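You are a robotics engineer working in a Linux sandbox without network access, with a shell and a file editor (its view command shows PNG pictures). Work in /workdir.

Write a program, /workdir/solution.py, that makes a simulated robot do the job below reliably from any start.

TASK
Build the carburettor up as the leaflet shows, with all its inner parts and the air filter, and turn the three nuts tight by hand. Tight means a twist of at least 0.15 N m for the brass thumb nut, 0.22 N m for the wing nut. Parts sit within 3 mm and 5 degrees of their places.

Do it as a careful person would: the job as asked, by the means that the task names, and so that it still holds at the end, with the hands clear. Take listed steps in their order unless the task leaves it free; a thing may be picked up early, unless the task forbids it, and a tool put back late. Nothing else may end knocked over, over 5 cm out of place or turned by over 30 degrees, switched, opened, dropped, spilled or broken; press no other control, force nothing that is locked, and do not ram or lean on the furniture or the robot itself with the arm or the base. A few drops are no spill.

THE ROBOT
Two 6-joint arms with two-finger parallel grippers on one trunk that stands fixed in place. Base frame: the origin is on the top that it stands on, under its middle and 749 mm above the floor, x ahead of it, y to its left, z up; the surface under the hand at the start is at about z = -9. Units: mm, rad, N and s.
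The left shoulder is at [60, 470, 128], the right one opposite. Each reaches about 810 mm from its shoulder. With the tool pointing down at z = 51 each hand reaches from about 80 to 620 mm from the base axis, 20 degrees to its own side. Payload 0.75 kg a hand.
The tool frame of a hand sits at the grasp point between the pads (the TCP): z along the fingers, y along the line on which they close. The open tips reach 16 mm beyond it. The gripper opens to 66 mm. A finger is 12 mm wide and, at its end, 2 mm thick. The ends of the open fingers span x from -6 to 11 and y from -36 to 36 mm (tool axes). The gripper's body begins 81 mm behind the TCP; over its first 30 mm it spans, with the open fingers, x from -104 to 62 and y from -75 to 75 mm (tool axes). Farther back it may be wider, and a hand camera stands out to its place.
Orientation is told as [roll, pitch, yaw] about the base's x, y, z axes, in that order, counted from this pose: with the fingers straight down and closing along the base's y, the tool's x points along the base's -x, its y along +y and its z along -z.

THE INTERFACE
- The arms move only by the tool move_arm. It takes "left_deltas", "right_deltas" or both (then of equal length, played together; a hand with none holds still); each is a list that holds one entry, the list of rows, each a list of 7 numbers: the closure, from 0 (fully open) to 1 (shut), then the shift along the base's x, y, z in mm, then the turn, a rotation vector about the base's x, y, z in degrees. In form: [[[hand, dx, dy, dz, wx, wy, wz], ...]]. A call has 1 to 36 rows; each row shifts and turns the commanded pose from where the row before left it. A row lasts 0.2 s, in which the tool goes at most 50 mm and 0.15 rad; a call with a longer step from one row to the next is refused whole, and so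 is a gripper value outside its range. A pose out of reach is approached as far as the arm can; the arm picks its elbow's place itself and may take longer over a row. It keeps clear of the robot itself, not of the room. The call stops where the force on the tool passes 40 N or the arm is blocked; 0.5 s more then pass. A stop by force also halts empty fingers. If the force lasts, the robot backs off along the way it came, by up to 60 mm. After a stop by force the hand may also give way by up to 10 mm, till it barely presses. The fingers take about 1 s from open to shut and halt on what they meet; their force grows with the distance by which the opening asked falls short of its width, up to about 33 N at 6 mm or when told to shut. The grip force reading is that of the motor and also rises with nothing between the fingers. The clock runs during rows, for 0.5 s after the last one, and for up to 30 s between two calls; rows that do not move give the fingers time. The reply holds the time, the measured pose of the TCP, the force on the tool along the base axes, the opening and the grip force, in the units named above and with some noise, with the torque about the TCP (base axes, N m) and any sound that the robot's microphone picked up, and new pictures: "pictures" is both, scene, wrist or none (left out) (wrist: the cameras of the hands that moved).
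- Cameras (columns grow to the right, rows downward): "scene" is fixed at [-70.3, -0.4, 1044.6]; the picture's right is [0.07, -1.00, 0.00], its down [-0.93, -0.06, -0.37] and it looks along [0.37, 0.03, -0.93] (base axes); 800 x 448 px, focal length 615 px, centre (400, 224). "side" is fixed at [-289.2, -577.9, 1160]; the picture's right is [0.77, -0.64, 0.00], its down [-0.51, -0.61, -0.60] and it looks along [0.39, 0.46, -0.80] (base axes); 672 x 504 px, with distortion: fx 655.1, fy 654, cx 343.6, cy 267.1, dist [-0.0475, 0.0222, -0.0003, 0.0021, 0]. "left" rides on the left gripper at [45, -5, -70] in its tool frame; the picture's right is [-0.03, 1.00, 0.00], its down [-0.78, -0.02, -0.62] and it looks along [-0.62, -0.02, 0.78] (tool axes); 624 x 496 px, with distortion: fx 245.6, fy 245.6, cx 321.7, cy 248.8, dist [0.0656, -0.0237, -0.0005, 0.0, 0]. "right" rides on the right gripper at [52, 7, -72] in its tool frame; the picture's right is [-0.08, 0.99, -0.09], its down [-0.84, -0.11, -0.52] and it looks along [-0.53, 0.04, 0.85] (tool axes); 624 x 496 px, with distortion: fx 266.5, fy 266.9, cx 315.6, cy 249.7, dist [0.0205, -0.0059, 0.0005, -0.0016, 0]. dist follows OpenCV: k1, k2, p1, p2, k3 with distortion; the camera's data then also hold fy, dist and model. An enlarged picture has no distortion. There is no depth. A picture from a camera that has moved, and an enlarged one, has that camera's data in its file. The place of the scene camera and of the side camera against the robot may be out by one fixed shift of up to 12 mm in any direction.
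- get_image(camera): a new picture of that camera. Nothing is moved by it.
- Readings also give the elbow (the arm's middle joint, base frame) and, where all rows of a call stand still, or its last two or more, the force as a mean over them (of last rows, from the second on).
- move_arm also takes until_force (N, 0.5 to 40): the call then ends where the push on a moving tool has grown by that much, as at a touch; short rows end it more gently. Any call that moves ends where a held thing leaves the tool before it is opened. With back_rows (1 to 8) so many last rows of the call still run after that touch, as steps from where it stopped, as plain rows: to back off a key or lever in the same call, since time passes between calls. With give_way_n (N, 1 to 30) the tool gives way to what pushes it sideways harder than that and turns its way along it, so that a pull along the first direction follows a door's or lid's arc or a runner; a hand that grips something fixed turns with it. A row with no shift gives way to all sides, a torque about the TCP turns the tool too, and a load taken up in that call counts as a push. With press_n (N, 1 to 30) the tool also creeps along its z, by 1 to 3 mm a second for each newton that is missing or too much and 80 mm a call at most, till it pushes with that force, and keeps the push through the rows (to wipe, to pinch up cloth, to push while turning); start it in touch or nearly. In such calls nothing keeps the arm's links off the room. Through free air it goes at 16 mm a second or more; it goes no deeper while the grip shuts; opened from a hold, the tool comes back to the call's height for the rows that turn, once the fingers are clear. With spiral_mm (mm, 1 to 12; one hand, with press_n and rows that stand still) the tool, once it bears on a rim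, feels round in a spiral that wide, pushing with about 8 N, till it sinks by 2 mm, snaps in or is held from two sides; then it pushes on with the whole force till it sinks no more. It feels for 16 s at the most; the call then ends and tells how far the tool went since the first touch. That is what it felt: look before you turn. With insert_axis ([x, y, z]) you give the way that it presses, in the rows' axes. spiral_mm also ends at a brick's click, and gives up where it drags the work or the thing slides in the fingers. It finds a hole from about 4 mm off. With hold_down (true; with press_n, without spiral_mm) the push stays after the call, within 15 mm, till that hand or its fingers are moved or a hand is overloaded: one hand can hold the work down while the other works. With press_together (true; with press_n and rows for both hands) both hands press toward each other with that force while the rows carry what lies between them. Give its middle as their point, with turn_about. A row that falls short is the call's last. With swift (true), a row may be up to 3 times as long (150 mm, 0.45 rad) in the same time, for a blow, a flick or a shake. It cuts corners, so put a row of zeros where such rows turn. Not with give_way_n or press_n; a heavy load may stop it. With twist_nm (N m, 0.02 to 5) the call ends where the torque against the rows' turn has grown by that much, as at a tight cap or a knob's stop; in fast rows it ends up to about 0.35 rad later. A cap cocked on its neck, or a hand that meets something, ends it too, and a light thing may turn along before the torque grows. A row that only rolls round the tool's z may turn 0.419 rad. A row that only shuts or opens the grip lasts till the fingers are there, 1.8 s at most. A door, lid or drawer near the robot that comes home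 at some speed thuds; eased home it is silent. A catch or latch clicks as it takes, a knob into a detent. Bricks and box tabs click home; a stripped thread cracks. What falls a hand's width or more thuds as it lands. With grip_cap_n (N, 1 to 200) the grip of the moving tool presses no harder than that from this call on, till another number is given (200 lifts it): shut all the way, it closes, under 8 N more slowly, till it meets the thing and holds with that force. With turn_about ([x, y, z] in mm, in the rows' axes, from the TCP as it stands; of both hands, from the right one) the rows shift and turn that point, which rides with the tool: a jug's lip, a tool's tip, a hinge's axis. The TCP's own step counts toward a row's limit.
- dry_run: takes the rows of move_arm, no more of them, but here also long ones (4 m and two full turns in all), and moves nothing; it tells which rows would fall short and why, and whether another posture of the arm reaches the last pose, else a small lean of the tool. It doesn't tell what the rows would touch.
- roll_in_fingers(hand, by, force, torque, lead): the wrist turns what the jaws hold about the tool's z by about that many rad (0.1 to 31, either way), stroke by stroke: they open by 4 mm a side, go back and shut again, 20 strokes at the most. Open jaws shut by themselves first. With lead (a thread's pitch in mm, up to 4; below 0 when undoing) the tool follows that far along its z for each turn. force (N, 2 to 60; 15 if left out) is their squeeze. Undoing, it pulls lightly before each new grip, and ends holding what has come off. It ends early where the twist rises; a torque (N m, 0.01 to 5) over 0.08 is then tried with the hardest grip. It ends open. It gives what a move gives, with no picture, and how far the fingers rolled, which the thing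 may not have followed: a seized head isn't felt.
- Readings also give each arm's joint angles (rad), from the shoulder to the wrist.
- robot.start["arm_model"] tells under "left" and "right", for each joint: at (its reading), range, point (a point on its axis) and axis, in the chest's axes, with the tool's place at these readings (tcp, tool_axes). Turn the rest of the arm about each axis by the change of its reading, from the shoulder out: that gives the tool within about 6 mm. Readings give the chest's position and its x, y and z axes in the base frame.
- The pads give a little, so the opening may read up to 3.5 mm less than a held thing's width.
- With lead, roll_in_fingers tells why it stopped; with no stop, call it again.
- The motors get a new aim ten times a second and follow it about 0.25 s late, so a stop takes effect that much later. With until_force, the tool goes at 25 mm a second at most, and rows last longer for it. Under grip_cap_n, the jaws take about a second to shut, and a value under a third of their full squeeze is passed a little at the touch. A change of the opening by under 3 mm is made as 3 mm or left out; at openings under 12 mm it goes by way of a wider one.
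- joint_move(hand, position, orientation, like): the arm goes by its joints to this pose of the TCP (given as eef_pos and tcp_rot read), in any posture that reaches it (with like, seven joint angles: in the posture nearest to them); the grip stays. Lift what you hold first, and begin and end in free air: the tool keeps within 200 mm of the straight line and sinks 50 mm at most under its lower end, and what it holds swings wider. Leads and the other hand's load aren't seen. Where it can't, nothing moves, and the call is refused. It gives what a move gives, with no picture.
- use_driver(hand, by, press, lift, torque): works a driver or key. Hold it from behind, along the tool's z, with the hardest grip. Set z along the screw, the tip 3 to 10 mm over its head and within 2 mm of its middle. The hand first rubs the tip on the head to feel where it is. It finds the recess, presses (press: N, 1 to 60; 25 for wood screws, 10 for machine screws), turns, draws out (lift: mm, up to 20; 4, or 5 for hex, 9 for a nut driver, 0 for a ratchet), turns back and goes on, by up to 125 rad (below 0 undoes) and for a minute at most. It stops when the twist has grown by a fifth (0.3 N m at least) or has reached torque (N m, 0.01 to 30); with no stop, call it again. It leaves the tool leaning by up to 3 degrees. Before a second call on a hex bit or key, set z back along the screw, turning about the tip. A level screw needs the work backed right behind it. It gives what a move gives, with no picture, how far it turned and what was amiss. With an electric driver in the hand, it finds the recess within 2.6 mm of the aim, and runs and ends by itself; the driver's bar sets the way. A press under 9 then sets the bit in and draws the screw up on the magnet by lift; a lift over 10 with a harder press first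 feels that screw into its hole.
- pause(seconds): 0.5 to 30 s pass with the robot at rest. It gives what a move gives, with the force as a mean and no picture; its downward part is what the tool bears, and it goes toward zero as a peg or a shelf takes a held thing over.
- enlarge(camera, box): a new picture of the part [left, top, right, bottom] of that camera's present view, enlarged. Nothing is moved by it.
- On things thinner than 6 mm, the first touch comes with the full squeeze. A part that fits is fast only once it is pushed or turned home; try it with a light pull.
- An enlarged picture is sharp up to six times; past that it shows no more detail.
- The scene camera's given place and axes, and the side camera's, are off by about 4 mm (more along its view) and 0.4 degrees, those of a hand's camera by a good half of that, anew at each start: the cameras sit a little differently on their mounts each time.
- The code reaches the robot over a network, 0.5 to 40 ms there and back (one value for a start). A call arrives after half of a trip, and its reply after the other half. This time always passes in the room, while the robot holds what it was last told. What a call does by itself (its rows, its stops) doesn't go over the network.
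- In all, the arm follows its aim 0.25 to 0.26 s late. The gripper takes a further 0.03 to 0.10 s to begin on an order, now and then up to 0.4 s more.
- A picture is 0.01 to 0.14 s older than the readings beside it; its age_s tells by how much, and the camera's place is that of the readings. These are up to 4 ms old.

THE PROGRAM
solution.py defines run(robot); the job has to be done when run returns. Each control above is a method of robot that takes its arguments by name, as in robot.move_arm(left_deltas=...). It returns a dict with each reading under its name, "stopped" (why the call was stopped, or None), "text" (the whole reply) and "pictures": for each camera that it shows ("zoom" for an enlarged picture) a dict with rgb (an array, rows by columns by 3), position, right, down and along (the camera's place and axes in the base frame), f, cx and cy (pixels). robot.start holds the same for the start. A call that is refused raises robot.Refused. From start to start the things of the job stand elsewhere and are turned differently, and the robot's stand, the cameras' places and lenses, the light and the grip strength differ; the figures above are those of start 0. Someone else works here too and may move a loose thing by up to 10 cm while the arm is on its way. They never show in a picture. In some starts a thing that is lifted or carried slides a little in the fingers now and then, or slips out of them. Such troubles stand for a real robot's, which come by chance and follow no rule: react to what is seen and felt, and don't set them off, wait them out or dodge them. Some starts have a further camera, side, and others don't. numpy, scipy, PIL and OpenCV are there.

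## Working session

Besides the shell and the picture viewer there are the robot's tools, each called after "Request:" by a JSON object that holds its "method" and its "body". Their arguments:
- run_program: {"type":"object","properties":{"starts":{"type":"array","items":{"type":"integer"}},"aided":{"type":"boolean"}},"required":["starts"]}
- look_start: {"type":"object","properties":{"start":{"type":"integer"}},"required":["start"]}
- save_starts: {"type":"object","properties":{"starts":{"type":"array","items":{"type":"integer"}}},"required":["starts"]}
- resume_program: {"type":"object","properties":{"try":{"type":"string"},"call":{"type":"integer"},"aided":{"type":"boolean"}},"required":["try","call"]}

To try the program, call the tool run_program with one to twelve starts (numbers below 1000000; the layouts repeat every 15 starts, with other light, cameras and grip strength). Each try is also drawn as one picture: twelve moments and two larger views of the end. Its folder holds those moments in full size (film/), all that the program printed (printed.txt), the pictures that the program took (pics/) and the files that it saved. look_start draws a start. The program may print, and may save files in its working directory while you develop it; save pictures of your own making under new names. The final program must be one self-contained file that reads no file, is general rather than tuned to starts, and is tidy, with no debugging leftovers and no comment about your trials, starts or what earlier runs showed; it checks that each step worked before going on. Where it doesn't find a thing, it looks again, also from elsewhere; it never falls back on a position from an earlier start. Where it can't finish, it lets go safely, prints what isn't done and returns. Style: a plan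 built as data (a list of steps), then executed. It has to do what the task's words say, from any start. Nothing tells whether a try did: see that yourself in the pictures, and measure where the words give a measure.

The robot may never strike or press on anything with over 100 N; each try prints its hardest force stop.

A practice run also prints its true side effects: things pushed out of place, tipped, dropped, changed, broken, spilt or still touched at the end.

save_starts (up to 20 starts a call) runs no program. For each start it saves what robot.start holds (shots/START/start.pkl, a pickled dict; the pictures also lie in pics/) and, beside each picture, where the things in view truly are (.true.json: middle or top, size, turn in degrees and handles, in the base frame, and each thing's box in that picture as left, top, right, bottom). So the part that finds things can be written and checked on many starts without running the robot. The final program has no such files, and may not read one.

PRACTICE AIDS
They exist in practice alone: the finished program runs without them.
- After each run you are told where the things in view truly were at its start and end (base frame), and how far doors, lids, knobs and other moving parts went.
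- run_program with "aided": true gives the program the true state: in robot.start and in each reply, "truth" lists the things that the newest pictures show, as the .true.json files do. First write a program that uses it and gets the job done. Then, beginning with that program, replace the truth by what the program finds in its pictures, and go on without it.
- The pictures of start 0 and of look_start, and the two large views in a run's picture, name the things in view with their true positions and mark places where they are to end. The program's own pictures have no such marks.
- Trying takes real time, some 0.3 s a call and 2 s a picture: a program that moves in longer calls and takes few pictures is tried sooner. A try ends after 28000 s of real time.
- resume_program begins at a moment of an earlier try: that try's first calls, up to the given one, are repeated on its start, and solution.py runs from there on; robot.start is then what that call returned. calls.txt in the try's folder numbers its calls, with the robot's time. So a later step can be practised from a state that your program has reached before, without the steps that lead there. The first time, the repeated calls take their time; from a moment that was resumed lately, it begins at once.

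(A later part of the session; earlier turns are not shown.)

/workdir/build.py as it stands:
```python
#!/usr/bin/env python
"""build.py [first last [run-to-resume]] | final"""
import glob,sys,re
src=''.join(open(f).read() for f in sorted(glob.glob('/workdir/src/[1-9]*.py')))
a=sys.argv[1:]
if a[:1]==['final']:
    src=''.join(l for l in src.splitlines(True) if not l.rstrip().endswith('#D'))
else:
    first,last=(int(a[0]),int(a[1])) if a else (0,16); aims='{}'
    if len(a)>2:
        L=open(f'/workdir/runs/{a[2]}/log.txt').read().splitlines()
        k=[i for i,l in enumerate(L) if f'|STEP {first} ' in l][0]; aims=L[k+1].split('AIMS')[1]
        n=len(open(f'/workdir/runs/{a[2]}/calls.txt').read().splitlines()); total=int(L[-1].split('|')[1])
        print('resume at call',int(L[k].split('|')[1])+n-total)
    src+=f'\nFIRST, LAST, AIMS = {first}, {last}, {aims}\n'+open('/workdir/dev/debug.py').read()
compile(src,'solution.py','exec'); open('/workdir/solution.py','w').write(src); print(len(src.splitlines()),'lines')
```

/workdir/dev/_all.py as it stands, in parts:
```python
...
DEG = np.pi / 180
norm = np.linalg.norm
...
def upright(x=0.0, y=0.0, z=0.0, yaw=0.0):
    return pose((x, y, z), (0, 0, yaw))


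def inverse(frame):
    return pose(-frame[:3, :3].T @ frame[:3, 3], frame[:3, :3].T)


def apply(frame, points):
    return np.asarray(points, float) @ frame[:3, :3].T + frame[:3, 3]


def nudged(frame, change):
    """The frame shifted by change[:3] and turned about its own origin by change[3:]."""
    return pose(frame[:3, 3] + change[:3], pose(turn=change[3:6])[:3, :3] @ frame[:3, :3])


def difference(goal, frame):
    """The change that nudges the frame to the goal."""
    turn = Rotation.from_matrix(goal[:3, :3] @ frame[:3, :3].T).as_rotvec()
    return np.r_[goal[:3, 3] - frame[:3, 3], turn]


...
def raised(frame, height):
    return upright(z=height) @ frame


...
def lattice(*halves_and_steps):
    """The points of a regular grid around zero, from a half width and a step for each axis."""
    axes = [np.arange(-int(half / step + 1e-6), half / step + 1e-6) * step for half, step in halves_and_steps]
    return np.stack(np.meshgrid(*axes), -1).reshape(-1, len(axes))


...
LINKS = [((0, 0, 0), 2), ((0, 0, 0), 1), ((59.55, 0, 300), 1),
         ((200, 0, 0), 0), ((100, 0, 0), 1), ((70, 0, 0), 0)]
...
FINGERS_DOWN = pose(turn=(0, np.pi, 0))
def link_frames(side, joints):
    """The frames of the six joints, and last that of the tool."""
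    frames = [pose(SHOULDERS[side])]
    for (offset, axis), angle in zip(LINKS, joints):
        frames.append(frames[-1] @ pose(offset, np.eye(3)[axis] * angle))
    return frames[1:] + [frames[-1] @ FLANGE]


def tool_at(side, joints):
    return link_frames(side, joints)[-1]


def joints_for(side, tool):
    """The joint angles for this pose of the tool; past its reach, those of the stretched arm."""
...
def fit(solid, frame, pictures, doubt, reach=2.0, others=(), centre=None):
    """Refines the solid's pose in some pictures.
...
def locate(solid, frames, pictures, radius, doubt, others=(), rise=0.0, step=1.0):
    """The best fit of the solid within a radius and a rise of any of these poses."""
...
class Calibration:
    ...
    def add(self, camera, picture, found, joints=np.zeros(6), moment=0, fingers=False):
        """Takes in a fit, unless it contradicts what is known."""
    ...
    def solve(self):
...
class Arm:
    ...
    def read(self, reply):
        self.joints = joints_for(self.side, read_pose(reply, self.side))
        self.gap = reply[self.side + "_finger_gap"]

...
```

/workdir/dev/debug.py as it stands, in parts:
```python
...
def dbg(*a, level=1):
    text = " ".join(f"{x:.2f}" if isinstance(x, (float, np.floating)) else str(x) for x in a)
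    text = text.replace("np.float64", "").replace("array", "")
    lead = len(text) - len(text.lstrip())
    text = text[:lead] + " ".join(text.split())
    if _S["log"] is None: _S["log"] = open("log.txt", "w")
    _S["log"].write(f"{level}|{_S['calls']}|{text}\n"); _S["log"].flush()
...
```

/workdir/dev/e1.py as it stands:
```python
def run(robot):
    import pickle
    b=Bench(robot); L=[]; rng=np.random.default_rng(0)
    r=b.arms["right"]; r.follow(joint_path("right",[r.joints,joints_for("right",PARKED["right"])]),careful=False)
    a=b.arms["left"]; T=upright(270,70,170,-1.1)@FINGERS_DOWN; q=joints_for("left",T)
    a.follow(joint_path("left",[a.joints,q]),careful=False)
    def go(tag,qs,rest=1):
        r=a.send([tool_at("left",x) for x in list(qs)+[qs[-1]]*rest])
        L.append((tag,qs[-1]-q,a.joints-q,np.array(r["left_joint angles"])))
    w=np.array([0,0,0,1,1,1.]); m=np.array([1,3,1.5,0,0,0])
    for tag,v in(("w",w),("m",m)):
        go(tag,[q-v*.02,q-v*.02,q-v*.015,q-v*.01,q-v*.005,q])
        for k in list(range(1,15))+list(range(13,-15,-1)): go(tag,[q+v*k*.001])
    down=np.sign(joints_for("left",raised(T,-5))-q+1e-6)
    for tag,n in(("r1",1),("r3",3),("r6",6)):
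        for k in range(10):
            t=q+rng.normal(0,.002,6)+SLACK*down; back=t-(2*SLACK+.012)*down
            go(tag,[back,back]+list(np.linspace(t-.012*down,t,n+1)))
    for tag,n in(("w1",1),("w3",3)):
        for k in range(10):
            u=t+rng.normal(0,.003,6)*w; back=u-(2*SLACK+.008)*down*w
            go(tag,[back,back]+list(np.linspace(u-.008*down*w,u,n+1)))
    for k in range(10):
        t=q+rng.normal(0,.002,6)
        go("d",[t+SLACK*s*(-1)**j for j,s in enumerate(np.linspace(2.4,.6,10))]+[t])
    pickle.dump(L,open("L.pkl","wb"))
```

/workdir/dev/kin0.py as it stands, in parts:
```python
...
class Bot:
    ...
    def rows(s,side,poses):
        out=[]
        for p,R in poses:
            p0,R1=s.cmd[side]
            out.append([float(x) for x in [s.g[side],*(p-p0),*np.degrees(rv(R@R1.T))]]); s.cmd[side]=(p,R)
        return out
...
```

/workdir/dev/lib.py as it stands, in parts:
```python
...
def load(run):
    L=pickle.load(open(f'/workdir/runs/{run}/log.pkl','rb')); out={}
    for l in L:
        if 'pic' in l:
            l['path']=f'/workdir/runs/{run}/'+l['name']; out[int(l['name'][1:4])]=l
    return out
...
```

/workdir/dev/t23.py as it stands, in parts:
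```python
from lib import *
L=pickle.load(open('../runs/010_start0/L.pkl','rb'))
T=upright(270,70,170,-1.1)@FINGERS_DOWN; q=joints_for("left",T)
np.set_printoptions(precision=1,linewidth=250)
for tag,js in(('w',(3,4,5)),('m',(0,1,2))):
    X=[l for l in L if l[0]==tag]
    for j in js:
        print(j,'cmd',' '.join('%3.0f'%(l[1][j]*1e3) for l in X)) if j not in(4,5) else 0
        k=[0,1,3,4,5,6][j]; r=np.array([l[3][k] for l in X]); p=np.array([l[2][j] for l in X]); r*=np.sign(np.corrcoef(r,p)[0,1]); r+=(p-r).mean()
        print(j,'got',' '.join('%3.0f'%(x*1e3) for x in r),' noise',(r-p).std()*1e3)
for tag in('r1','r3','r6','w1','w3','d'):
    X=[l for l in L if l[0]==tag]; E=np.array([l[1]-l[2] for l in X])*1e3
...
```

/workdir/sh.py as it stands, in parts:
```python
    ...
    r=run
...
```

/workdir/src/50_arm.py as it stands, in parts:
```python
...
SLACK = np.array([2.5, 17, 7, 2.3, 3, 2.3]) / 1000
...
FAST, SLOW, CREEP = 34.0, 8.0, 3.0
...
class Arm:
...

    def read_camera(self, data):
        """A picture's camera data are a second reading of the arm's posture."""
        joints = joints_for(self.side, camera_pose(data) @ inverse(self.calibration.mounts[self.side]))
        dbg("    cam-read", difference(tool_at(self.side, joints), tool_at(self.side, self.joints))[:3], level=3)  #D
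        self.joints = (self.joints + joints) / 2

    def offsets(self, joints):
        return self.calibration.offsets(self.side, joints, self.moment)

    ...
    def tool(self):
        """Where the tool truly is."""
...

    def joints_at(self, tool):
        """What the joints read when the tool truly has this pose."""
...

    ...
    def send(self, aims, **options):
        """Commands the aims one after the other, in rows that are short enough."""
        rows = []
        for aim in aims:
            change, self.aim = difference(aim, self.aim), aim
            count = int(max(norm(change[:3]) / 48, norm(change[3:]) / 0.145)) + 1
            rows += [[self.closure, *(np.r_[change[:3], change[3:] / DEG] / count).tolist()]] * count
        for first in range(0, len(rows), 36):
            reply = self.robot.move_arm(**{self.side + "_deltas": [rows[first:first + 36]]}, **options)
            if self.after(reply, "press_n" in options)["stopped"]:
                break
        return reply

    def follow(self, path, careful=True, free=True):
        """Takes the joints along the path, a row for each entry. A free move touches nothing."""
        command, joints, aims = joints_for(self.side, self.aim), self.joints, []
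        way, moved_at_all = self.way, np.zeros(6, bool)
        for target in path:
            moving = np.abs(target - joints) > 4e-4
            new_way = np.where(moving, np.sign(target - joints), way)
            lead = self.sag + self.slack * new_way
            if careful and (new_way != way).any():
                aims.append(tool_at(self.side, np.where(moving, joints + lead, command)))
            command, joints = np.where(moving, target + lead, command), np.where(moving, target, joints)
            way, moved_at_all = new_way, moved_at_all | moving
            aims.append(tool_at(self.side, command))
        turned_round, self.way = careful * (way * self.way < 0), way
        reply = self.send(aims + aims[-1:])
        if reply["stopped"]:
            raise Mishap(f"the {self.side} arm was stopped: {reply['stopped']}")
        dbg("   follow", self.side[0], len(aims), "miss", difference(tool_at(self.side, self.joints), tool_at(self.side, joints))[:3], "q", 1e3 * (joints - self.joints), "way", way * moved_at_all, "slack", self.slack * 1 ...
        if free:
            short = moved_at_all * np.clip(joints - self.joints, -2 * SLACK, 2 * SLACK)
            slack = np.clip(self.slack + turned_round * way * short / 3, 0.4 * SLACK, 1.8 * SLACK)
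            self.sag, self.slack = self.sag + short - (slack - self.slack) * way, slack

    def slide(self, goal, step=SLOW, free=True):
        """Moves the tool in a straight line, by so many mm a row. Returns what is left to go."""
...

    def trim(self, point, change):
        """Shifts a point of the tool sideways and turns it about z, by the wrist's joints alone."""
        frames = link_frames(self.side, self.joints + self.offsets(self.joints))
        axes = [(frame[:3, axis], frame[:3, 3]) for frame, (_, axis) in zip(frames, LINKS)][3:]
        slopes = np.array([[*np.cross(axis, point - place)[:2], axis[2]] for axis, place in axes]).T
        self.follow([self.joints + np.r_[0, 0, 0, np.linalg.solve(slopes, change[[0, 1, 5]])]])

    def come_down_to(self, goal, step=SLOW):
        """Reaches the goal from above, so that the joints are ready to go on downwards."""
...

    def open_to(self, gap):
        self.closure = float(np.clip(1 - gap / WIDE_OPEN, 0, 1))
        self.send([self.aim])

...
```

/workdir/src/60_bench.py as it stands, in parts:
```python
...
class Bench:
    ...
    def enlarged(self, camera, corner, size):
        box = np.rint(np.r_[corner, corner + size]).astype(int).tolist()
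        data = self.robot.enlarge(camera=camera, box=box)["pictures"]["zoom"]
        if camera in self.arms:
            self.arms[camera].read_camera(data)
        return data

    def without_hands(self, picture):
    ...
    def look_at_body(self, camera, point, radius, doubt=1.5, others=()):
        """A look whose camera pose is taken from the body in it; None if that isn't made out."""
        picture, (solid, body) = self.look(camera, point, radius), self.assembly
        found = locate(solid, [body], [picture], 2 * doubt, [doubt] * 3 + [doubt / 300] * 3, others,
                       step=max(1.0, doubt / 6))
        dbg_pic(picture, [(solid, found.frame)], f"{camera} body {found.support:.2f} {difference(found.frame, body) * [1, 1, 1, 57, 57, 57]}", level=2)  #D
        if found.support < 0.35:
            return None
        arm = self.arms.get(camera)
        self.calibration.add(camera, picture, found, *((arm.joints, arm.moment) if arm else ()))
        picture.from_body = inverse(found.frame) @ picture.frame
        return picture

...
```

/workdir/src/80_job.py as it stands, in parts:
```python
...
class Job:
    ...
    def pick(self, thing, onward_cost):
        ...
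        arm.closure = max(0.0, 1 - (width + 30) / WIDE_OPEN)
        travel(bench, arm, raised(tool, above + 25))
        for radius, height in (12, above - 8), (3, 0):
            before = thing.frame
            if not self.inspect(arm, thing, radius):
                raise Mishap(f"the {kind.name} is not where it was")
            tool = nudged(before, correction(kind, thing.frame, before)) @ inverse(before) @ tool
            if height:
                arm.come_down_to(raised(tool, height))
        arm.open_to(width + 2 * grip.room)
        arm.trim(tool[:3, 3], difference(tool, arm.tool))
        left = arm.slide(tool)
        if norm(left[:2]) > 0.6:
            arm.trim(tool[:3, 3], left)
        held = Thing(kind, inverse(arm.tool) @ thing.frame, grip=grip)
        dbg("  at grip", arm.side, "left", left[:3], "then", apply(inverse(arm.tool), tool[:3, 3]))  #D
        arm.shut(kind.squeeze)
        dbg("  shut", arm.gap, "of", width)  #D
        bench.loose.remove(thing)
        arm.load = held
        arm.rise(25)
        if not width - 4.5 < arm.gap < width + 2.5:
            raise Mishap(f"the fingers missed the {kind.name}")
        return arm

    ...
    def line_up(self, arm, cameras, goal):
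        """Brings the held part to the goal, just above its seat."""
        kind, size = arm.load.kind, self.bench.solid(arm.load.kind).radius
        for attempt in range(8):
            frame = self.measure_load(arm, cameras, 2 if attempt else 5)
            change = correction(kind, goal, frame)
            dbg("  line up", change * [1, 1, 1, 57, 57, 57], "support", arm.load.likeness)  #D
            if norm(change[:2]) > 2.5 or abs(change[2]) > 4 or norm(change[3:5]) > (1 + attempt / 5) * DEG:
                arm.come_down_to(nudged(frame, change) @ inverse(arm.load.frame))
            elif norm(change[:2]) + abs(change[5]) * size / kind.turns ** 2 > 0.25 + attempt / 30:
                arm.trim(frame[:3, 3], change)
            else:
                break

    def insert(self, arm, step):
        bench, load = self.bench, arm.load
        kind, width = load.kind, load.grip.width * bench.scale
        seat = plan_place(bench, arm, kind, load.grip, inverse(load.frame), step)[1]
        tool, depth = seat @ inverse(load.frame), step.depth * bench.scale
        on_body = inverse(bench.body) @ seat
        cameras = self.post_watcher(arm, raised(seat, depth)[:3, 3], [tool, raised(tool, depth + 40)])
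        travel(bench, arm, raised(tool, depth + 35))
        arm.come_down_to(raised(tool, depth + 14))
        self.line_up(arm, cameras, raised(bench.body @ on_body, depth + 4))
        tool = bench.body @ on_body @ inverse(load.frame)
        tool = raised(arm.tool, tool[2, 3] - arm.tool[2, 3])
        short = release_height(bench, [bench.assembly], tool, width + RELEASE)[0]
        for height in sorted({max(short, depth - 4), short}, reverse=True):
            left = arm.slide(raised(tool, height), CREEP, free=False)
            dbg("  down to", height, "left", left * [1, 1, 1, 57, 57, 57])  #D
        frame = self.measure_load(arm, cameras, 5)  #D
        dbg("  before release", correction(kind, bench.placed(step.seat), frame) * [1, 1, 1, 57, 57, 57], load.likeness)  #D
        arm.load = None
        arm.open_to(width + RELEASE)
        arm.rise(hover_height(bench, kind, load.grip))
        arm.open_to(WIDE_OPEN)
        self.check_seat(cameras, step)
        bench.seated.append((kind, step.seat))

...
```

```bash
cd /workdir/dev; cat >> t23.py <<'E'
print()
X=[l for l in L if l[0]=='w']
C=np.array([difference(tool_at('left',q+l[1]),T) for l in X]); A=np.array([difference(tool_at('left',q+l[2]),T) for l in X]); A-=A[0]
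for j in range(6):
    k=10 if j<3 else 1000
    print('c',j,' '.join('%3.0f'%(x*k) for x in C[:,j])); print('a',j,' '.join('%3.0f'%(x*k) for x in A[:,j]))
for k in(0,1,2,3): print('q',k,' '.join('%3.0f'%((l[3][k]-X[0][3][k])*1e3) for l in X))
for tag in('r1','r3','r6','w1','w3','d'):
    X=[l for l in L if l[0]==tag]
    D=np.array([difference(tool_at('left',q+l[1]),tool_at('left',q+l[2])) for l in X])*[1,1,1,1e3,1e3,1e3]; print(tag,D.mean(0),D.std(0))
E
python t23.py | tail -22; ./lg 010_start0 3 | grep TEXT | cut -d'|' -f2 | sort | uniq -c | sort -rn | head -5
```

```text
c 0   0   1   2   3   3   4   5   6   7   8   8   9  10  11  12  11  10   9   8   8   7   6   5   4   3   3   2   1   0  -1  -2  -3  -3  -4  -5  -6  -7  -8  -8  -9 -10 -11 -12
a 0   0   0  -1  -1   8   8   8   8   8   8   5   5   5  20  21  21  21  21  20  20  20  16  16  17  17  17  14  14  14  -6  -6  -6  -6  -4  -4  -7  -7  -7  -7  -7  -9  -9  -9
c 1   0   3   5   8  11  13  16  19  22  24  27  30  32  35  38  35  32  30  27  24  22  19  16  13  11   8   5   3   0  -3  -5  -8 -11 -13 -16 -19 -22 -24 -27 -30 -32 -35 -38
a 1   0   0   7   7  18  18  18  18  18  18  24  24  24  34  35  35  35  35  37  37  37  35  35  17  17  17  15  15  15   4   4   4   4   1   1 -12 -12 -12 -12 -12 -24 -24 -25
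c 2   0   0   0   0   0   0   0   0   0   0   0   0   0   0   0   0   0   0   0   0   0   0   0   0   0   0   0   0   0   0   0   0   0   0   0   0   0   0   0   0   0   0   0
a 2   0   0   6   6   6   6   6   6   6   6   4   4   4   4   4   4   4   4   4   4   4   4   4   4   4   4   4   4   4   5   5   5   5  10  10   9   9   9  10  10  11  11  11
c 3  -0   1   3   4   5   7   8   9  11  12  14  15  16  18  19  18  16  15  14  12  11   9   8   7   5   4   3   1  -0  -1  -3  -4  -5  -7  -8  -9 -11 -12 -13 -15 -16 -17 -19
a 3   0  -0   3   3   9  10   9   9   9   9  14  14  14  15  16  16  16  16  18  18  18  18  18   8   8   9   9   9   9   4   4   4   4   3   3  -5  -5  -5  -5  -5 -11 -11 -11
c 4  -0  -0  -1  -1  -2  -2  -2  -3  -3  -4  -4  -5  -5  -5  -6  -5  -5  -5  -4  -4  -3  -3  -2  -2  -2  -1  -1  -0  -0   0   1   1   2   2   3   3   3   4   4   5   5   6   6
a 4   0   1   1   1  -6  -5  -6  -6  -6  -6  -3  -3  -3  -8  -9  -9  -9  -9  -8  -8  -8  -8  -8  -9  -9  -9  -9  -9  -9  -0  -0  -0  -0  -1  -1   2   2   2   2   2   2   2   2
c 5  -0  -1  -2  -3  -4  -5  -6  -8  -9 -10 -11 -12 -13 -14 -15 -14 -13 -12 -11 -10  -9  -8  -6  -5  -4  -3  -2  -1  -0   1   2   3   4   5   6   8   9  10  11  12  13  14  15
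a 5   0  -2  -7  -7 -12 -12 -12 -14 -14 -14 -19 -19 -19 -21 -21 -21 -21 -21 -21 -21 -21 -23 -23 -17 -17 -14 -14 -14 -14 -10 -10 -10 -10  -9  -9  -5  -5  -5  -4  -4  -0  -0   2
q 0   0   0   0   0   0   0   0   0   0   0   0   0   0   0   0   0   0   0   0   0   0   0   0   0   0   0   2   2   2   2   2   2   2   2   2   2   2   2   2   2   2   2   2
q 1   0   0   0   0   0   0   0   0   0   0   0   0   0   0   0   0   0   0   0   0   0   0   0   0   0   0   0   0   0   0   0   0   0   0   0   0   0   0   0   0   0   0   0
q 2   0   0   0   0   0   0   0   0   0   0   0   0   0   0   0   0   0   0   0   0   0   0   0   0   0   0   0   0   0   0   0   0   0   0   0   0   0   0   0   0   0   0   0
q 3   0   0  -2  -2  -2  -2  -2  -2  -2  -2  -2  -2  -2  -2  -2  -2  -2  -2  -2  -2  -2  -2  -2  -2  -2  -2  -2  -2  -2  -2  -2  -2  -2  -3  -3  -3  -3  -3  -5  -5  -5  -5  -5
r1 [ 2.   0.5 -2.   8.1 -7.1  1.3] [0.3 0.3 0.6 2.  1.4 2. ]
r3 [ 2.3  0.9 -2.4  9.4 -6.6  2.1] [0.3 0.3 0.4 1.4 2.2 1.8]
r6 [ 1.   0.2 -1.9 10.5 -6.2  1.9] [0.7 0.4 0.4 1.7 1.4 1.1]
w1 [-0.3 -2.2  0.4 -0.2 -8.3  2.2] [0.3 0.7 0.4 3.5 2.3 2.2]
w3 [ -0.8  -2.8   0.9  -1.6 -11.4   1.3] [0.3 0.5 0.1 3.  1.6 1.9]
d [ -1.7  -2.3   8.4 -14.1 -15.4   7.1] [0.3 0.4 1.3 2.2 1.5 1.7]bash: ./lg: No such file or directory
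```

```bash
cd /workdir/dev; cat > t24.py <<'E'
from lib import *
L=pickle.load(open('../runs/010_start0/L.pkl','rb'))
T=upright(270,70,170,-1.1)@FINGERS_DOWN; q=joints_for("left",T); rng=np.random.default_rng(0); S=[]
def go(tag,qs): S.append([tool_at('left',x) for x in qs])
src=open('e1.py').read(); exec('\n'.join(l[4:] for l in src[src.index('    w=np'):src.index('    pickle.dump')].splitlines()))
for dp,dr in[(1e-9,1e-9),(.1,1e-9),(.1,.01),(.1,.1),(.1,.0573),(.1,.00573),(.2,1e-9),(.5,1e-9),(1,1e-9)]:
    me=it=T; D=[]
    for aims,l in zip(S,L):
        for a in aims:
            c=difference(a,me); me=a
            it=nudged(it,np.r_[np.round(c[:3]/dp)*dp,np.round(c[3:]/DEG/dr)*dr*DEG])
        if l[0][0]=='r' or l[0] in('w1','w3'): D.append(difference(it,tool_at('left',q+l[2]))*[1,1,1,1e3,1e3,1e3])
    print(dp,dr,np.std(D[:30],0),np.std(D,0))
    if dp<.01: print(np.array(D)[:,:3].T.round(1))
E
python t24.py; cd ..; ./lg 010_start0 3 | grep TEXT | cut -d'|' -f2 | sort | uniq -c | sort -rn | head -5
```

```text
1e-09 1e-09 [0.72 0.48 0.54 1.97 1.73 1.73] [1.29 1.58 1.43 5.63 2.61 1.88]
[[ 2.2  1.8  1.8  1.9  1.9  2.   2.6  2.2  1.9  1.7  1.8  1.7  2.8  2.2  2.4  2.1  2.4  2.4  2.6  2.8  2.4  1.8  1.6  1.1  1.1  0.7  0.6  0.3  0.1  0.7 -0.1 -0.1 -0.1  0.1 -0.3 -0.6 -0.9 -0.3  0.1
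  -0.8 -0.4 -0.6 -0.4 -1.6 -0.4 -0.8 -0.8 -1.1 -0.8 -0.7]
 [ 0.8  0.9  0.6  0.1  0.4  0.4  0.   0.7  1.   0.3  0.5  0.2  1.   1.   1.   1.4  0.9  1.2  1.1  1.1  0.4  0.8  0.2  0.6  0.2  0.5 -0.1 -0.3 -0.6 -0.2 -1.6 -1.2 -1.6 -1.3 -2.9 -2.2 -2.7 -2.4 -2.9
  -3.  -3.2 -1.7 -2.9 -2.6 -3.2 -2.2 -2.7 -3.4 -3.4 -2.4]
 [-2.9 -1.6 -2.3 -2.3 -2.1 -2.3 -1.2 -0.9 -1.4 -2.8 -2.4 -2.3 -2.2 -2.6 -2.3 -3.  -1.9 -2.9 -2.8 -1.9 -2.1 -2.3 -2.  -2.5 -1.9 -1.2 -1.2 -2.  -1.7 -2.2 -0.5 -0.1  0.2  0.1  0.3  0.5  0.6  0.5  0.7
   1.   1.1  0.7  0.8  0.9  0.8  1.2  0.9  0.7  0.9  0.9]]
0.1 1e-09 [0.29 0.35 0.54 1.97 1.73 1.73] [0.32 1.02 1.88 5.63 2.61 1.88]
0.1 0.01 [0.29 0.35 0.54 1.96 1.85 1.75] [0.32 1.02 1.88 6.45 3.2  2.08]
0.1 0.1 [ 0.29  0.35  0.54 18.96 17.32  6.04] [ 0.32  1.02  1.88 20.64 23.7   7.23]
0.1 0.0573 [0.29 0.35 0.54 5.23 6.88 6.09] [ 0.32  1.02  1.88  5.04 14.92  6.7 ]
0.1 0.00573 [0.29 0.35 0.54 2.2  1.78 1.71] [0.32 1.02 1.88 4.94 2.62 1.9 ]
0.2 1e-09 [1.3  0.76 1.15 1.97 1.73 1.73] [1.61 0.78 0.95 5.63 2.61 1.88]
0.5 1e-09 [3.21 3.9  0.98 1.97 1.73 1.73] [3.79 4.53 2.15 5.63 2.61 1.88]
1 1e-09 [5.26 6.66 9.24 1.97 1.73 1.73] [ 8.44  7.38 11.65  5.63  2.61  1.88]
```

```bash
cd /workdir; python - <<'E'
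s=open('src/50_arm.py').read()
a=s.index('    def read_camera'); b=s.index('    def offsets(')
s=s[:a]+s[b:]
s=s.replace('''            change, self.aim = difference(aim, self.aim), aim
            count = int(max(norm(change[:3]) / 48, norm(change[3:]) / 0.145)) + 1
            rows += [[self.closure, *(np.r_[change[:3], change[3:] / DEG] / count).tolist()]] * count
''','''            change = difference(aim, self.aim)
            for left in range(int(max(norm(change[:3]) / 48, norm(change[3:]) / 0.145)) + 1, 0, -1):
                shift, turn = (difference(aim, self.aim) / left).reshape(2, 3)
                shift, turn = shift.round(1), turn.round(4)
                rows.append([self.closure, *shift.tolist(), *(turn / DEG).tolist()])
                self.aim = nudged(self.aim, np.r_[shift, turn])
''')
s=s.replace("short = moved_at_all * np.clip(joints - self.joints, -2 * SLACK, 2 * SLACK)","short = 0.75 * moved_at_all * np.clip(joints - self.joints, -0.03, 0.03)")
a=s.index('    def trim('); b=s.index('    def open_to')
s=s[:a]+'''    def run_up(self, goal):
        """A change of posture that lifts the tool off the goal and in which every joint takes part."""
        joints = joints_for(self.side, goal)

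        def enough(change):
            return np.sign(change + 0.001) * np.maximum(np.abs(change), 0.007)

        change = enough(joints_for(self.side, raised(goal, 7)) - joints)
        slopes = np.array([np.cross(frame[:3, axis], apply(goal, (0, 0, 25)) - frame[:3, 3])[:2]
                           for frame, (_, axis) in zip(link_frames(self.side, joints), LINKS)]).T
        change[3:5] -= np.linalg.solve(slopes[:, 3:5], slopes @ change)
        return enough(change)

    def settle(self, goal, within):
        """Brings the tool to the goal. Short steps stick, so each try starts afresh from above."""
        target, back = self.joints_at(goal), self.run_up(goal)
        if norm(difference(goal, self.tool)[:3]) > 15:
            self.slide(raised(goal, 7), 1.5 * SLOW)
        for attempt in range(5):
            self.follow([target + share * back for share in (1, 1, 0.66, 0.33, 0)])
            left = difference(tool_at(self.side, target), tool_at(self.side, self.joints))
            if max(norm(left[:2]), abs(left[2]) / 3) < within * (1 + attempt / 4):
                break
        dbg("  settled", attempt + 1, left[:3], level=2)  #D

'''+s[b:]
open('src/50_arm.py','w').write(s)

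s=open('src/60_bench.py').read()
s=s.replace('''        data = self.robot.enlarge(camera=camera, box=box)["pictures"]["zoom"]
        if camera in self.arms:
            self.arms[camera].read_camera(data)
        return data
''','''        return self.robot.enlarge(camera=camera, box=box)["pictures"]["zoom"]
''')
s=s.replace('''        found = locate(solid, [body], [picture], 2 * doubt, [doubt] * 3 + [doubt / 300] * 3, others,
                       step=max(1.0, doubt / 6))
''','''        doubts = [doubt] * 3 + [doubt / 200] * 3
        frames = [body @ upright(yaw=yaw) for yaw, in lattice((doubt / 140, 0.04))]
        found = locate(solid, frames, [picture], 2 * doubt, doubts, others, step=max(1.0, doubt / 6))
        for reach in (8, 5, 3) if doubt > 3 else ():
            again = fit(solid, found.frame, [picture], doubts, reach, others)
            found = again if again.support > found.support - 0.02 else found
''')
s=s.replace('''        self.calibration.add(camera, picture, found, *((arm.joints, arm.moment) if arm else ()))
''','''        if found.support > 0.6:
            self.calibration.add(camera, picture, found, *((arm.joints, arm.moment) if arm else ()))
            if self.calibration.surprise > 25: dbg("  surprise", camera, self.calibration.surprise)  #D
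''')
open('src/60_bench.py','w').write(s)

s=open('src/80_job.py').read()
s=s.replace("arm.come_down_to(raised(tool, height))","arm.settle(raised(tool, height), 1.5)")
s=s.replace('''        arm.trim(tool[:3, 3], difference(tool, arm.tool))
        left = arm.slide(tool)
        if norm(left[:2]) > 0.6:
            arm.trim(tool[:3, 3], left)
''','''        arm.settle(tool, 0.5)
''').replace('''        dbg("  at grip", arm.side, "left", left[:3], "then", apply(inverse(arm.tool), tool[:3, 3]))  #D
''','''        dbg("  at grip", arm.side, apply(inverse(arm.tool), tool[:3, 3]), level=2)  #D
''')
a=s.index("            if norm(change[:2]) > 2.5 or"); b=s.index("    def insert")
s=s[:a]+'''            aside = norm(change[:2]) + abs(change[5]) * size / kind.turns ** 2
            if max(aside, abs(change[2]) / 5, 20 * norm(change[3:5])) < 0.35 + attempt / 20:
                break
            arm.settle(nudged(frame, change) @ inverse(arm.load.frame), 0.25)

'''+s[b:]
s=s.replace("arm.come_down_to(raised(tool, depth + 14))","arm.slide(raised(tool, depth + 14))")
open('src/80_job.py','w').write(s)
E
./build.py 0 11
```

```text
1696 lines
```

Request:
{"method": "run_program", "body": {"starts": [0,22], "aided": true}}

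```text
start 0: the program ran to its end; ended at 677 s after 468 calls; force stops 0; side effects: none; picture: runs/011_start0/film.png
truly, at the start (base frame, mm): brass emulsion tube middle [250.0, 320.0, 13.0], turned -96.0 degrees; brass emulsion tube middle [246.0, 284.0, 13.0], turned -96.0 degrees; pump spring middle [242.0, 246.0, 3.0], turned -96.0 degrees; pump plunger middle [239.0, 209.0, 5.0], turned -96.0 degrees; fuel strainer middle [256.0, 412.0, 9.0], turned -95.0 degrees; grey choke tube middle [326.0, 205.0, 6.0], turned -94.0 degrees; grey choke tube middle [323.0, 267.0, 6.0], turned -100.0 degrees; booster venturi middle [333.0, 342.0, -2.0], turned -91.0 degrees; booster venturi middle [368.0, 430.0, -2.0], turned -94.0 degrees; brass float middle [421.0, 176.0, 6.0], turned -69.0 degrees; green gasket middle [228.0, -121.0, 2.0], turned -96.0 degrees; top cover middle [166.0, -316.0, 28.0], turned -118.0 degrees; filter element middle [445.0, 308.0, 10.0], turned -109.0 degrees; filter lid middle [408.0, -123.0, -1.0], turned -79.0 degrees; brass thumb nut middle [423.0, -258.0, 0.0], turned -90.0 degrees; brass thumb nut middle [378.0, -329.0, 0.0], turned -124.0 degrees
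truly, at the end (base frame, mm): brass emulsion tube middle [277.0, 48.0, 55.0], turned -37.0 degrees; brass emulsion tube middle [279.0, 71.0, 55.0], turned -64.0 degrees; pump spring middle [262.0, 8.0, 44.0], turned -110.0 degrees; pump plunger middle [263.0, 8.0, 69.0], turned -110.0 degrees; fuel strainer middle [273.0, 114.0, 54.0], turned -175.0 degrees; grey choke tube middle [249.0, 40.0, 51.0], turned -112.0 degrees; grey choke tube middle [254.0, 85.0, 51.0], turned -140.0 degrees; booster venturi middle [254.0, 85.0, 69.0], turned 144.0 degrees; booster venturi middle [250.0, 40.0, 69.0], turned -95.0 degrees; brass float middle [305.0, 55.0, 52.0], turned -95.0 degrees; green gasket middle [277.0, 60.0, 63.0], turned -95.0 degrees; top cover middle [258.0, 62.0, 104.0], turned -96.0 degrees; filter element middle [445.0, 308.0, 10.0], turned -109.0 degrees; filter lid middle [408.0, -123.0, -1.0], turned -79.0 degrees; brass thumb nut middle [423.0, -258.0, 0.0], turned -90.0 degrees; brass thumb nut middle [378.0, -329.0, 0.0], turned -124.0 degrees
check_seat
    found = locate(solid, [raised(seat, k) for k in np.arange(-4, step.depth + 2, 2)], pictures, 1, [1, 1, 5, 0.03, 0.03, 0.1], [bench.assembly])
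  File "solution.py", line 687, in locate
    starts += [(scores[k], pose(shifts[k]) @ frame, frame) for k in peaks(scores, shifts, 3, 1.6 * step)]
                                                                    ~~~~~^^^^^^^^^^^^^^^^^^^^^^^^^^^^^^^
  File "solution.py", line 676, in peaks
    while len(chosen) < count and len(scores) and scores.max() > 0:
                                  ~~~^^^^^^^^
TypeError: len() of unsized object

start 22: the program ran to its end; ended at 648 s after 432 calls; force stops 0; side effects: cb gasket is still touched; picture: runs/011_start22/film.png
truly, at the start (base frame, mm): brass emulsion tube middle [289.0, 335.0, 15.0], turned -97.0 degrees; brass emulsion tube middle [285.0, 302.0, 15.0], turned -97.0 degrees; pump spring middle [281.0, 267.0, 5.0], turned -97.0 degrees; pump plunger middle [276.0, 231.0, 7.0], turned -97.0 degrees; fuel strainer middle [237.0, 419.0, 11.0], turned -133.0 degrees; grey choke tube middle [324.0, 218.0, 8.0], turned -94.0 degrees; grey choke tube middle [336.0, 281.0, 8.0], turned -105.0 degrees; booster venturi middle [402.0, 302.0, 1.0], turned -102.0 degrees; booster venturi middle [469.0, 328.0, 1.0], turned -132.0 degrees; brass float middle [489.0, 99.0, 8.0], turned -110.0 degrees; green gasket middle [258.0, -102.0, 5.0], turned -97.0 degrees; top cover middle [228.0, -317.0, 29.0], turned -113.0 degrees; filter element middle [515.0, 222.0, 11.0], turned -103.0 degrees; filter lid middle [468.0, -75.0, 2.0], turned -78.0 degrees; brass thumb nut middle [469.0, -206.0, 3.0], turned -61.0 degrees; brass thumb nut middle [360.0, -208.0, 3.0], turned -121.0 degrees
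truly, at the end (base frame, mm): brass emulsion tube middle [310.0, 67.0, 54.0], turned -59.0 degrees; brass emulsion tube middle [313.0, 89.0, 54.0], turned -84.0 degrees; pump spring middle [296.0, 30.0, 44.0], turned -140.0 degrees; pump plunger middle [296.0, 30.0, 69.0], turned -112.0 degrees; fuel strainer middle [308.0, 128.0, 53.0], turned 147.0 degrees; grey choke tube middle [290.0, 103.0, 51.0], turned -108.0 degrees; grey choke tube middle [284.0, 60.0, 51.0], turned -137.0 degrees; booster venturi middle [290.0, 102.0, 67.0], turned 143.0 degrees; booster venturi middle [284.0, 60.0, 67.0], turned 149.0 degrees; brass float middle [338.0, 75.0, 51.0], turned -97.0 degrees; green gasket middle [259.0, -102.0, 27.0], turned -100.0 degrees; top cover middle [228.0, -317.0, 29.0], turned -113.0 degrees; filter element middle [515.0, 222.0, 11.0], turned -103.0 degrees; filter lid middle [468.0, -75.0, 2.0], turned -78.0 degrees; brass thumb nut middle [469.0, -206.0, 3.0], turned -61.0 degrees; brass thumb nut middle [360.0, -208.0, 3.0], turned -121.0 degrees
Traceback (most recent call last):
  File "solution.py", line 1694, in run
    try: _run(robot)
         ~~~~^^^^^^^
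  File "solution.py", line 1635, in run
    job.carry_out(step)
    ~~~~~~~~~~~~~^^^^^^
  File "solution.py", line 1604, in carry_out
    self.insert(arm, step)
    ~~~~~~~~~~~^^^^^^^^^^^
  File "solution.py", line 1575, in insert
    travel(bench, arm, raised(tool, depth + 35))
    ~~~~~~^^^^^^^^^^^^^^^^^^^^^^^^^^^^^^^^^^^^^^
  File "solution.py", line 1385, in travel
    raise Mishap(f"the {arm.side} arm has no free way")
<run_path>.Mishap: the left arm has no free way
```

```bash
cd /workdir; ./lg 011_start0 1 -1 -1 | grep -E "calibrated|surprise"; W=170 ./lg 011_start0 1 0 | grep -v inspect
```

```text
52|calibrated [279.5 56.62 61.21] -95.86 scale 99.40 level -8.37 16 [ 0.42 0.24 0.08 -1.95 -1.31 -0.36] [ 1.78 0.66 0.29 -5.42 -1.57 -1.79]
52|STEP 0 choke tube t=72 cpu=35
52|  plan choke tube 4.32 left [-0.8 0.27 0.34 0.02 0.95 -0.02] tilt 0.96
62|  shut 33.40 of 34.99
68|  line up [ -1.51 1.22 -10.28 -0. 0.04 0. ] support 0.67
73|  line up [-0.27 0.17 -0. 0.11 0.05 0. ] support 0.69
74|  down to 21.84 left [ 0.08 0.48 -0.38 -0. 0.01 0.03]
75|  down to 6.00 left [-0.14 0.22 -0.5 -0.04 -0.05 0.47]
77|  before release [-0.69 -0.06 -6.55 -0.05 -0.14 0. ] 0.69
82|  pic 35 seat 0.72 [ 0.17 0.28 0.07 0.04 -0.55 0. ]
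82|  pic 36 seat 0.72 [ 0.17 0.28 0.07 0.04 -0.55 0. ]
82|STEP 1 choke tube t=137 cpu=37
82|  plan choke tube 4.32 left [-0.65 0.16 0.51 -0.02 0.91 -0.12] tilt 1.19
91|  shut 33.60 of 34.95
97|  line up [-0.33 1.57 -9.16 0.45 -0.27 0. ] support 0.68
100|  line up [ 0.12 -0.36 -0.23 -0.4 0.03 0. ] support 0.69
101|  down to 21.82 left [-0.45 0.57 -0.18 0.12 0.01 -0.05]
102|  down to 6.00 left [-0.11 0. -0.07 0.13 -0.02 -0.02]
104|  before release [-0.69 0.06 -6.28 -0.68 1.64 0. ] 0.67
109|  pic 53 seat 0.70 [-0.02 0.08 0.19 0.09 -0.07 0. ]
109|  pic 54 seat 0.70 [-0.02 0.08 0.19 0.09 -0.07 0. ]
109|STEP 2 booster venturi t=169 cpu=40
109|  plan booster venturi 0.11 left [-0.13 0.12 0.63 -0.02 0.82 0.45] tilt 0.91
118|  shut 33.80 of 35.02
123|  line up [-1.52 0.53 -9.33 -0.09 0.72 -0.09] support 0.71
129|  line up [-0.05 -0.04 -0.47 0.14 -0.13 0.32] support 0.71
130|  down to 0.97 left [ 0.57 -0.23 -0.09 0.1 0.06 -0.17]
131|  down to 0.00 left [ 0.09 -0.42 -0.22 -0.13 0.23 -0.03]
133|  before release [-0.06 -0.49 -0.14 -0.02 0.08 0.37] 0.68
138|  pic 71 seat 0.69 [-0.06 0.35 0.14 0.08 -0.31 0.1 ]
138|  pic 72 seat 0.69 [-0.06 0.35 0.14 0.08 -0.31 0.1 ]
138|STEP 3 booster venturi t=207 cpu=42
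138|  plan booster venturi 0.14 left [-0.44 0.1 0.66 -0. 0.82 -0.93] tilt 0.19
148|  shut 33.80 of 35.02
153|  line up [ -0.76 0.66 -11.89 -0.09 -0.17 0.59] support 0.68
157|  line up [ 0.15 0.05 -0.02 0.1 0.05 -0.31] support 0.67
158|  down to 0.97 left [ 0.17 0.15 -0.08 -0. 0.07 -0.04]
159|  down to 0.00 left [ 0.05 0.16 -0.28 0. 0.08 0.08]
161|  before release [-0.11 0.06 -0.09 0.24 0.62 -0.3 ] 0.64
166|  pic 89 seat 0.70 [ 0.06 0.08 0.03 0.08 -0.29 -1.38]
166|  pic 90 seat 0.70 [ 0.06 0.08 0.03 0.08 -0.29 -1.38]
166|STEP 4 emulsion tube t=242 cpu=45
166|  plan emulsion tube 0.50 left [-0.66 -0.16 0.86 -0.02 0.83 -0.02] tilt 2.20
175|  shut 10.60 of 11.95
180|  line up [-1.41 -0.72 -6.6 -0.65 1.36 0. ] support 0.76
185|  line up [ 0.5 -0.22 0.84 0.1 -0.41 0. ] support 0.78
189|  line up [ 0.05 -0.42 -0.95 -0.47 0.31 0. ] support 0.80
190|  down to 21.50 left [ 0.5 0.57 -2.34 -0. 0.01 0.02]
191|  down to 0.00 left [ 0.87 0.25 -1.13 0.27 -0.03 -0.08]
193|  before release [-0.23 -0.09 -0.79 -0.21 -0.51 0. ] 0.84
198|  pic 111 seat 0.88 [ 0.52 0.2 -0.34 0.35 -0.05 0. ]
198|  pic 112 seat 0.88 [ 0.52 0.2 -0.34 0.35 -0.05 0. ]
198|STEP 5 emulsion tube t=283 cpu=49
198|  plan emulsion tube 0.53 left [-0.78 -0.1 0.79 -0.02 0.84 0.12] tilt 2.20
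209|  shut 10.30 of 11.95
214|  line up [ -0.77 0.3 -10.65 -0.48 0.58 0. ] support 0.74
217|  line up [-0.28 0.08 0.43 0.3 -0.14 0. ] support 0.82
218|  down to 21.50 left [ 0.38 0.05 -0.19 0.15 0.26 0.18]
219|  down to 0.00 left [ 0.24 0.01 -0.01 0.26 0.17 0.12]
221|  before release [ 0.03 0.42 0.62 0.45 -0.92 0. ] 0.56
226|  pic 129 seat 0.84 [ 0.53 -0.15 -0.35 -0.08 -0.16 0. ]
226|  pic 130 seat 0.84 [ 0.53 -0.15 -0.35 -0.08 -0.16 0. ]
226|STEP 6 pump spring t=320 cpu=53
226|  plan pump spring 10.41 left [-0.89 0.02 0.72 -0.01 0.79 0.01] tilt 2.20
236|  shut 13.90 of 15.42
242|  line up [ -1.15 0.97 -11.38 1.67 0.01 0. ] support 0.64
249|  line up [ 0.1 0.45 -0.29 -0.17 0.77 0. ] support 0.67
254|  line up [-0.17 0.2 1.01 -0.54 0.35 0. ] support 0.65
255|  down to 21.87 left [ 0.09 -0.12 -1.39 0.05 0.03 -0.04]
256|  down to 20.00 left [ 0.27 0.04 -0.56 0.1 0.07 0.36]
258|  before release [ -0.54 1.98 -17.5 1.61 4.14 0. ] 0.60
263|  pic 151 seat 0.46 [ 0.46 1.34 6. -0.11 -0.26 0. ]
263|  pic 152 seat 0.46 [ 0.46 1.34 6. -0.11 -0.26 0. ]
263|STEP 7 pump plunger t=372 cpu=60
263|  plan pump plunger 0.20 left [-0.97 0.09 0.61 -0.01 0.83 -0.07] tilt 2.20
272|  shut 10.30 of 11.94
277|  line up [ 0.35 -0.5 -9.4 -1.78 -1.77 0. ] support 0.64
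283|  line up [-0.88 -0.17 -0.81 -0.52 1.53 0. ] support 0.81
289|  line up [ 0.21 0.15 0.13 0.68 -1.09 0. ] support 0.79
295|  line up [-0.28 0.14 -0.86 0.28 -0.27 0. ] support 0.78
296|  down to 5.95 left [-0.03 0.37 -1.62 0.21 0.1 0.12]
297|  down to 0.00 left [ 0.15 0.65 -5.11 0.31 0.21 0.11]
299|  before release [-0.14 0.5 -6.13 -0.17 -0.4 0. ] 0.82
304|  pic 177 seat 0.78 [ 0.33 -0.44 6.12 0.35 -0.2 0. ]
304|  pic 178 seat 0.78 [ 0.33 -0.44 6.12 0.35 -0.2 0. ]
304|STEP 8 fuel strainer t=428 cpu=65
304|  plan fuel strainer 0.55 left [-0.32 -0.25 0.96 0.02 0.85 -0.07] tilt 0.93
313|  shut 14.90 of 15.62
319|  line up [ 0.13 0.99 -8.43 0.2 -0.78 0. ] support 0.52
324|  line up [ 0.09 0.14 0.86 -0.09 -0.25 0. ] support 0.53
325|  down to 21.87 left [ 0.78 -0.34 -0.83 0.12 0.16 -0.1 ]
326|  down to 0.00 left [ 0.55 -0.61 -1.57 0.29 0.21 -0.13]
328|  before release [ 0.45 -0.58 -1.79 -0.28 0.99 0. ] 0.72
333|  pic 195 seat 0.78 [-0.46 0.16 0. -0.07 -0.4 0. ]
333|  pic 196 seat 0.78 [-0.46 0.16 0. -0.07 -0.4 0. ]
333|STEP 9 float t=470 cpu=70
333|  plan float 8.48 left [-0.74 0.66 -0.29 0.1 1.39 0.44] tilt 12.68
342|  shut 26.40 of 26.51
348|  line up [ -0.46 0.67 -14.19 0.69 1.45 -0.32] support 0.50
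352|  line up [ 0.9 3.03 0.95 2.17 -2.14 0.61] support 0.55
359|  line up [-0.83 -0.01 -1.34 2.47 -0.6 0.41] support 0.65
363|  line up [-0.56 -0.18 1.46 -0.54 2.67 -0.41] support 0.63
368|  line up [ 0.61 0.15 -1.41 0.24 -2.03 0.32] support 0.62
374|  line up [ 0.56 0.29 -1.08 -0.2 -0.38 0.35] support 0.62
380|  line up [-0.15 0.31 -0.2 -0. 0.25 0.1 ] support 0.63
381|  down to 21.82 left [-0.36 0.57 0.12 0. 0.06 -0.03]
382|  down to 16.00 left [ 0.45 0.15 0.41 0.09 -0.12 -0.05]
384|  before release [ 0.11 -0.21 -15.54 -0.86 1.88 -0.2 ] 0.57
389|  pic 233 seat 0.57 [ 0.81 -1.84 0.23 -0.75 -1.3 -0.11]
389|  pic 234 seat 0.57 [ 0.81 -1.84 0.23 -0.75 -1.3 -0.11]
389|STEP 10 gasket t=552 cpu=81
389|  plan gasket 11.08 right [ 1.04 0.17 0.56 0.12 0.68 -0.52] tilt 10.18
401|  shut 20.40 of 20.85
407|  line up [-1. -0.96 -3.7 0.56 -0.47 -0.34] support 0.83
410|  line up [-0.23 0.37 0.45 0.17 0.42 -0.16] support 0.81
417|  line up [ 0.29 0.12 1.48 0.22 0.46 -0.06] support 0.80
418|  down to 21.52 left [-0.5 0.18 -1.45 0.09 -0.13 0.09]
419|  down to 20.00 left [ 0.11 0.01 -1.45 0.11 0.09 0.09]
421|  before release [ 0.35 -0.57 -20.91 0.19 0.07 0.02] 0.81
426|  surprise left 26.45
426|  pic 255 seat 0.79 [-0.18 0.03 -0.47 0.26 0.42 0.39]
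426|  pic 256 seat 0.79 [-0.18 0.03 -0.47 0.26 0.42 0.39]
426|STEP 11 top cover t=610 cpu=89
426|  plan top cover 1.95 right [ 0.97 -0.45 1.16 0.02 0.68 -0.12] tilt 10.24
436|  shut 39.40 of 38.77
442|  line up [ 3.61 -9.14 4.28 -0.25 0.5 1. ] support 0.66
448|  line up [ 0.71 -0.77 1.05 -1.14 -0.2 0.29] support 0.62
452|  line up [-0.52 0.09 0.35 0.08 0.59 -0.16] support 0.65
456|  line up [-0.07 -0.44 -0.49 -0.69 -0.26 -0.22] support 0.61
459|  line up [ 0.19 -0.08 0.31 0.36 0.22 0.19] support 0.67
460|  down to 19.96 left [ 0.17 0.13 -0.48 0.11 -0.12 -0.11]
461|  down to 0.00 left [ 0.55 -0.12 -0.09 -0.11 -0.02 -0.14]
463|  surprise left 25.29
463|  before release [ 0.95 1.11 -0.97 1.64 -0.5 -0.44] 0.72
468|CRASH un job.carry_out(step) ~~~~~~~~~~~~~^^^^^^ File "solution.py", line 1604, in carry_out self.insert(arm, step) ~~~~~~~~~~~^^^^^^^^^^^ File "solution.py", line 15
468|END t=676 cpu=102
```

```bash
cd /workdir; python - <<'E'
import json,glob
for t in json.load(open('shots/0/pics/000_side.true.json'))['things']:
    if any(k in t['name'] for k in('pump','cover','strain')): print(t)
fs=sorted(glob.glob('runs/011_start0/pics/*true*')); print(len(fs),fs[-1:], len(glob.glob('runs/011_start0/pics/*')))
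E
python sh.py 011_start0 .5 4 132 144 148 151 152 154 170 177 178 281 282 283
```

```text
{'name': 'pump spring', 'centre': [242.0, 246.0, 3.0], 'size': [15.0, 15.0, 16.0], 'yaw': -96.0, 'tilt': 0, 'foot_top_z': [-5.0, 11.0], 'box': [289, 228, 296, 237]}
{'name': 'pump plunger', 'centre': [239.0, 209.0, 5.0], 'size': [16.0, 16.0, 21.0], 'yaw': -96.0, 'tilt': 0, 'foot_top_z': [-5.0, 16.0], 'box': [298, 239, 305, 247]}
{'name': 'fuel strainer', 'centre': [256.0, 412.0, 9.0], 'size': [16.0, 16.0, 36.0], 'yaw': -95.0, 'tilt': 0, 'foot_top_z': [-9.0, 26.0], 'box': [252, 182, 260, 195]}
{'name': 'top cover', 'centre': [166.0, -316.0, 28.0], 'size': [137.0, 134.0, 76.0], 'yaw': -118.0, 'tilt': 0, 'foot_top_z': [-9.0, 66.0], 'box': [408, 396, 488, 469]}
0 [] 372
```

View /workdir/v/a.png

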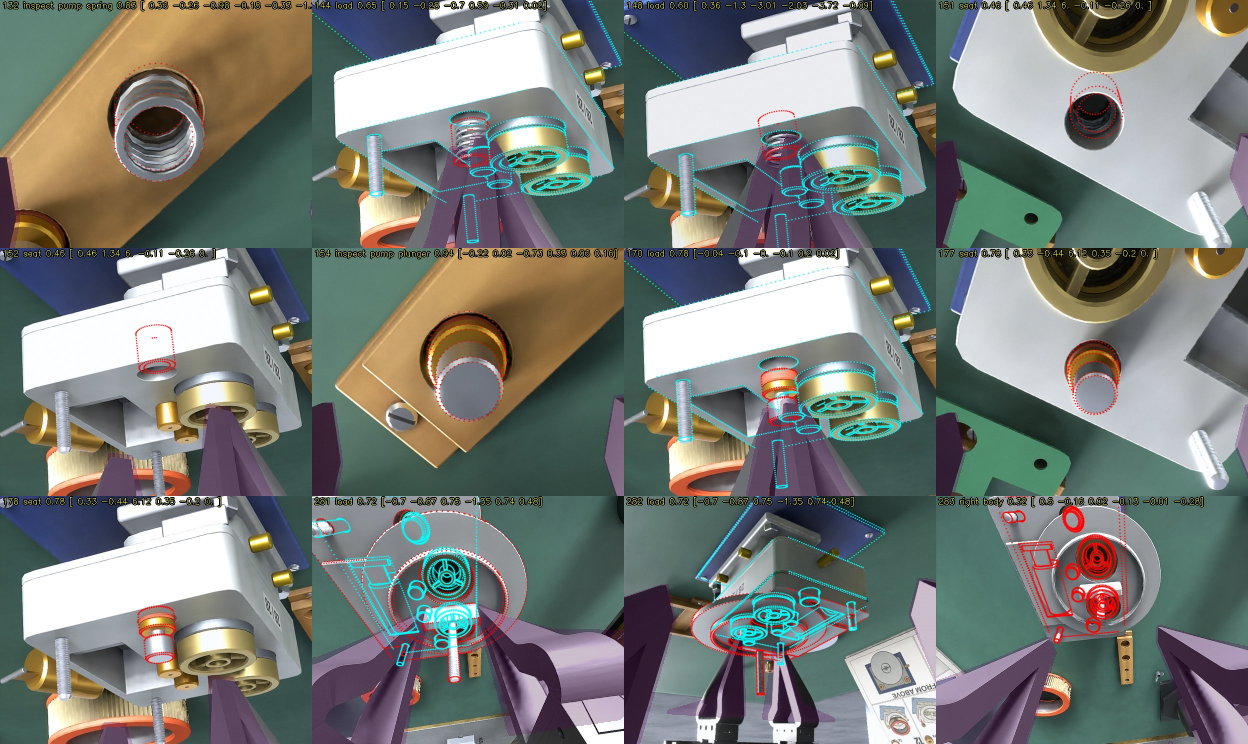

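View /workdir/runs/011_start0/film.png

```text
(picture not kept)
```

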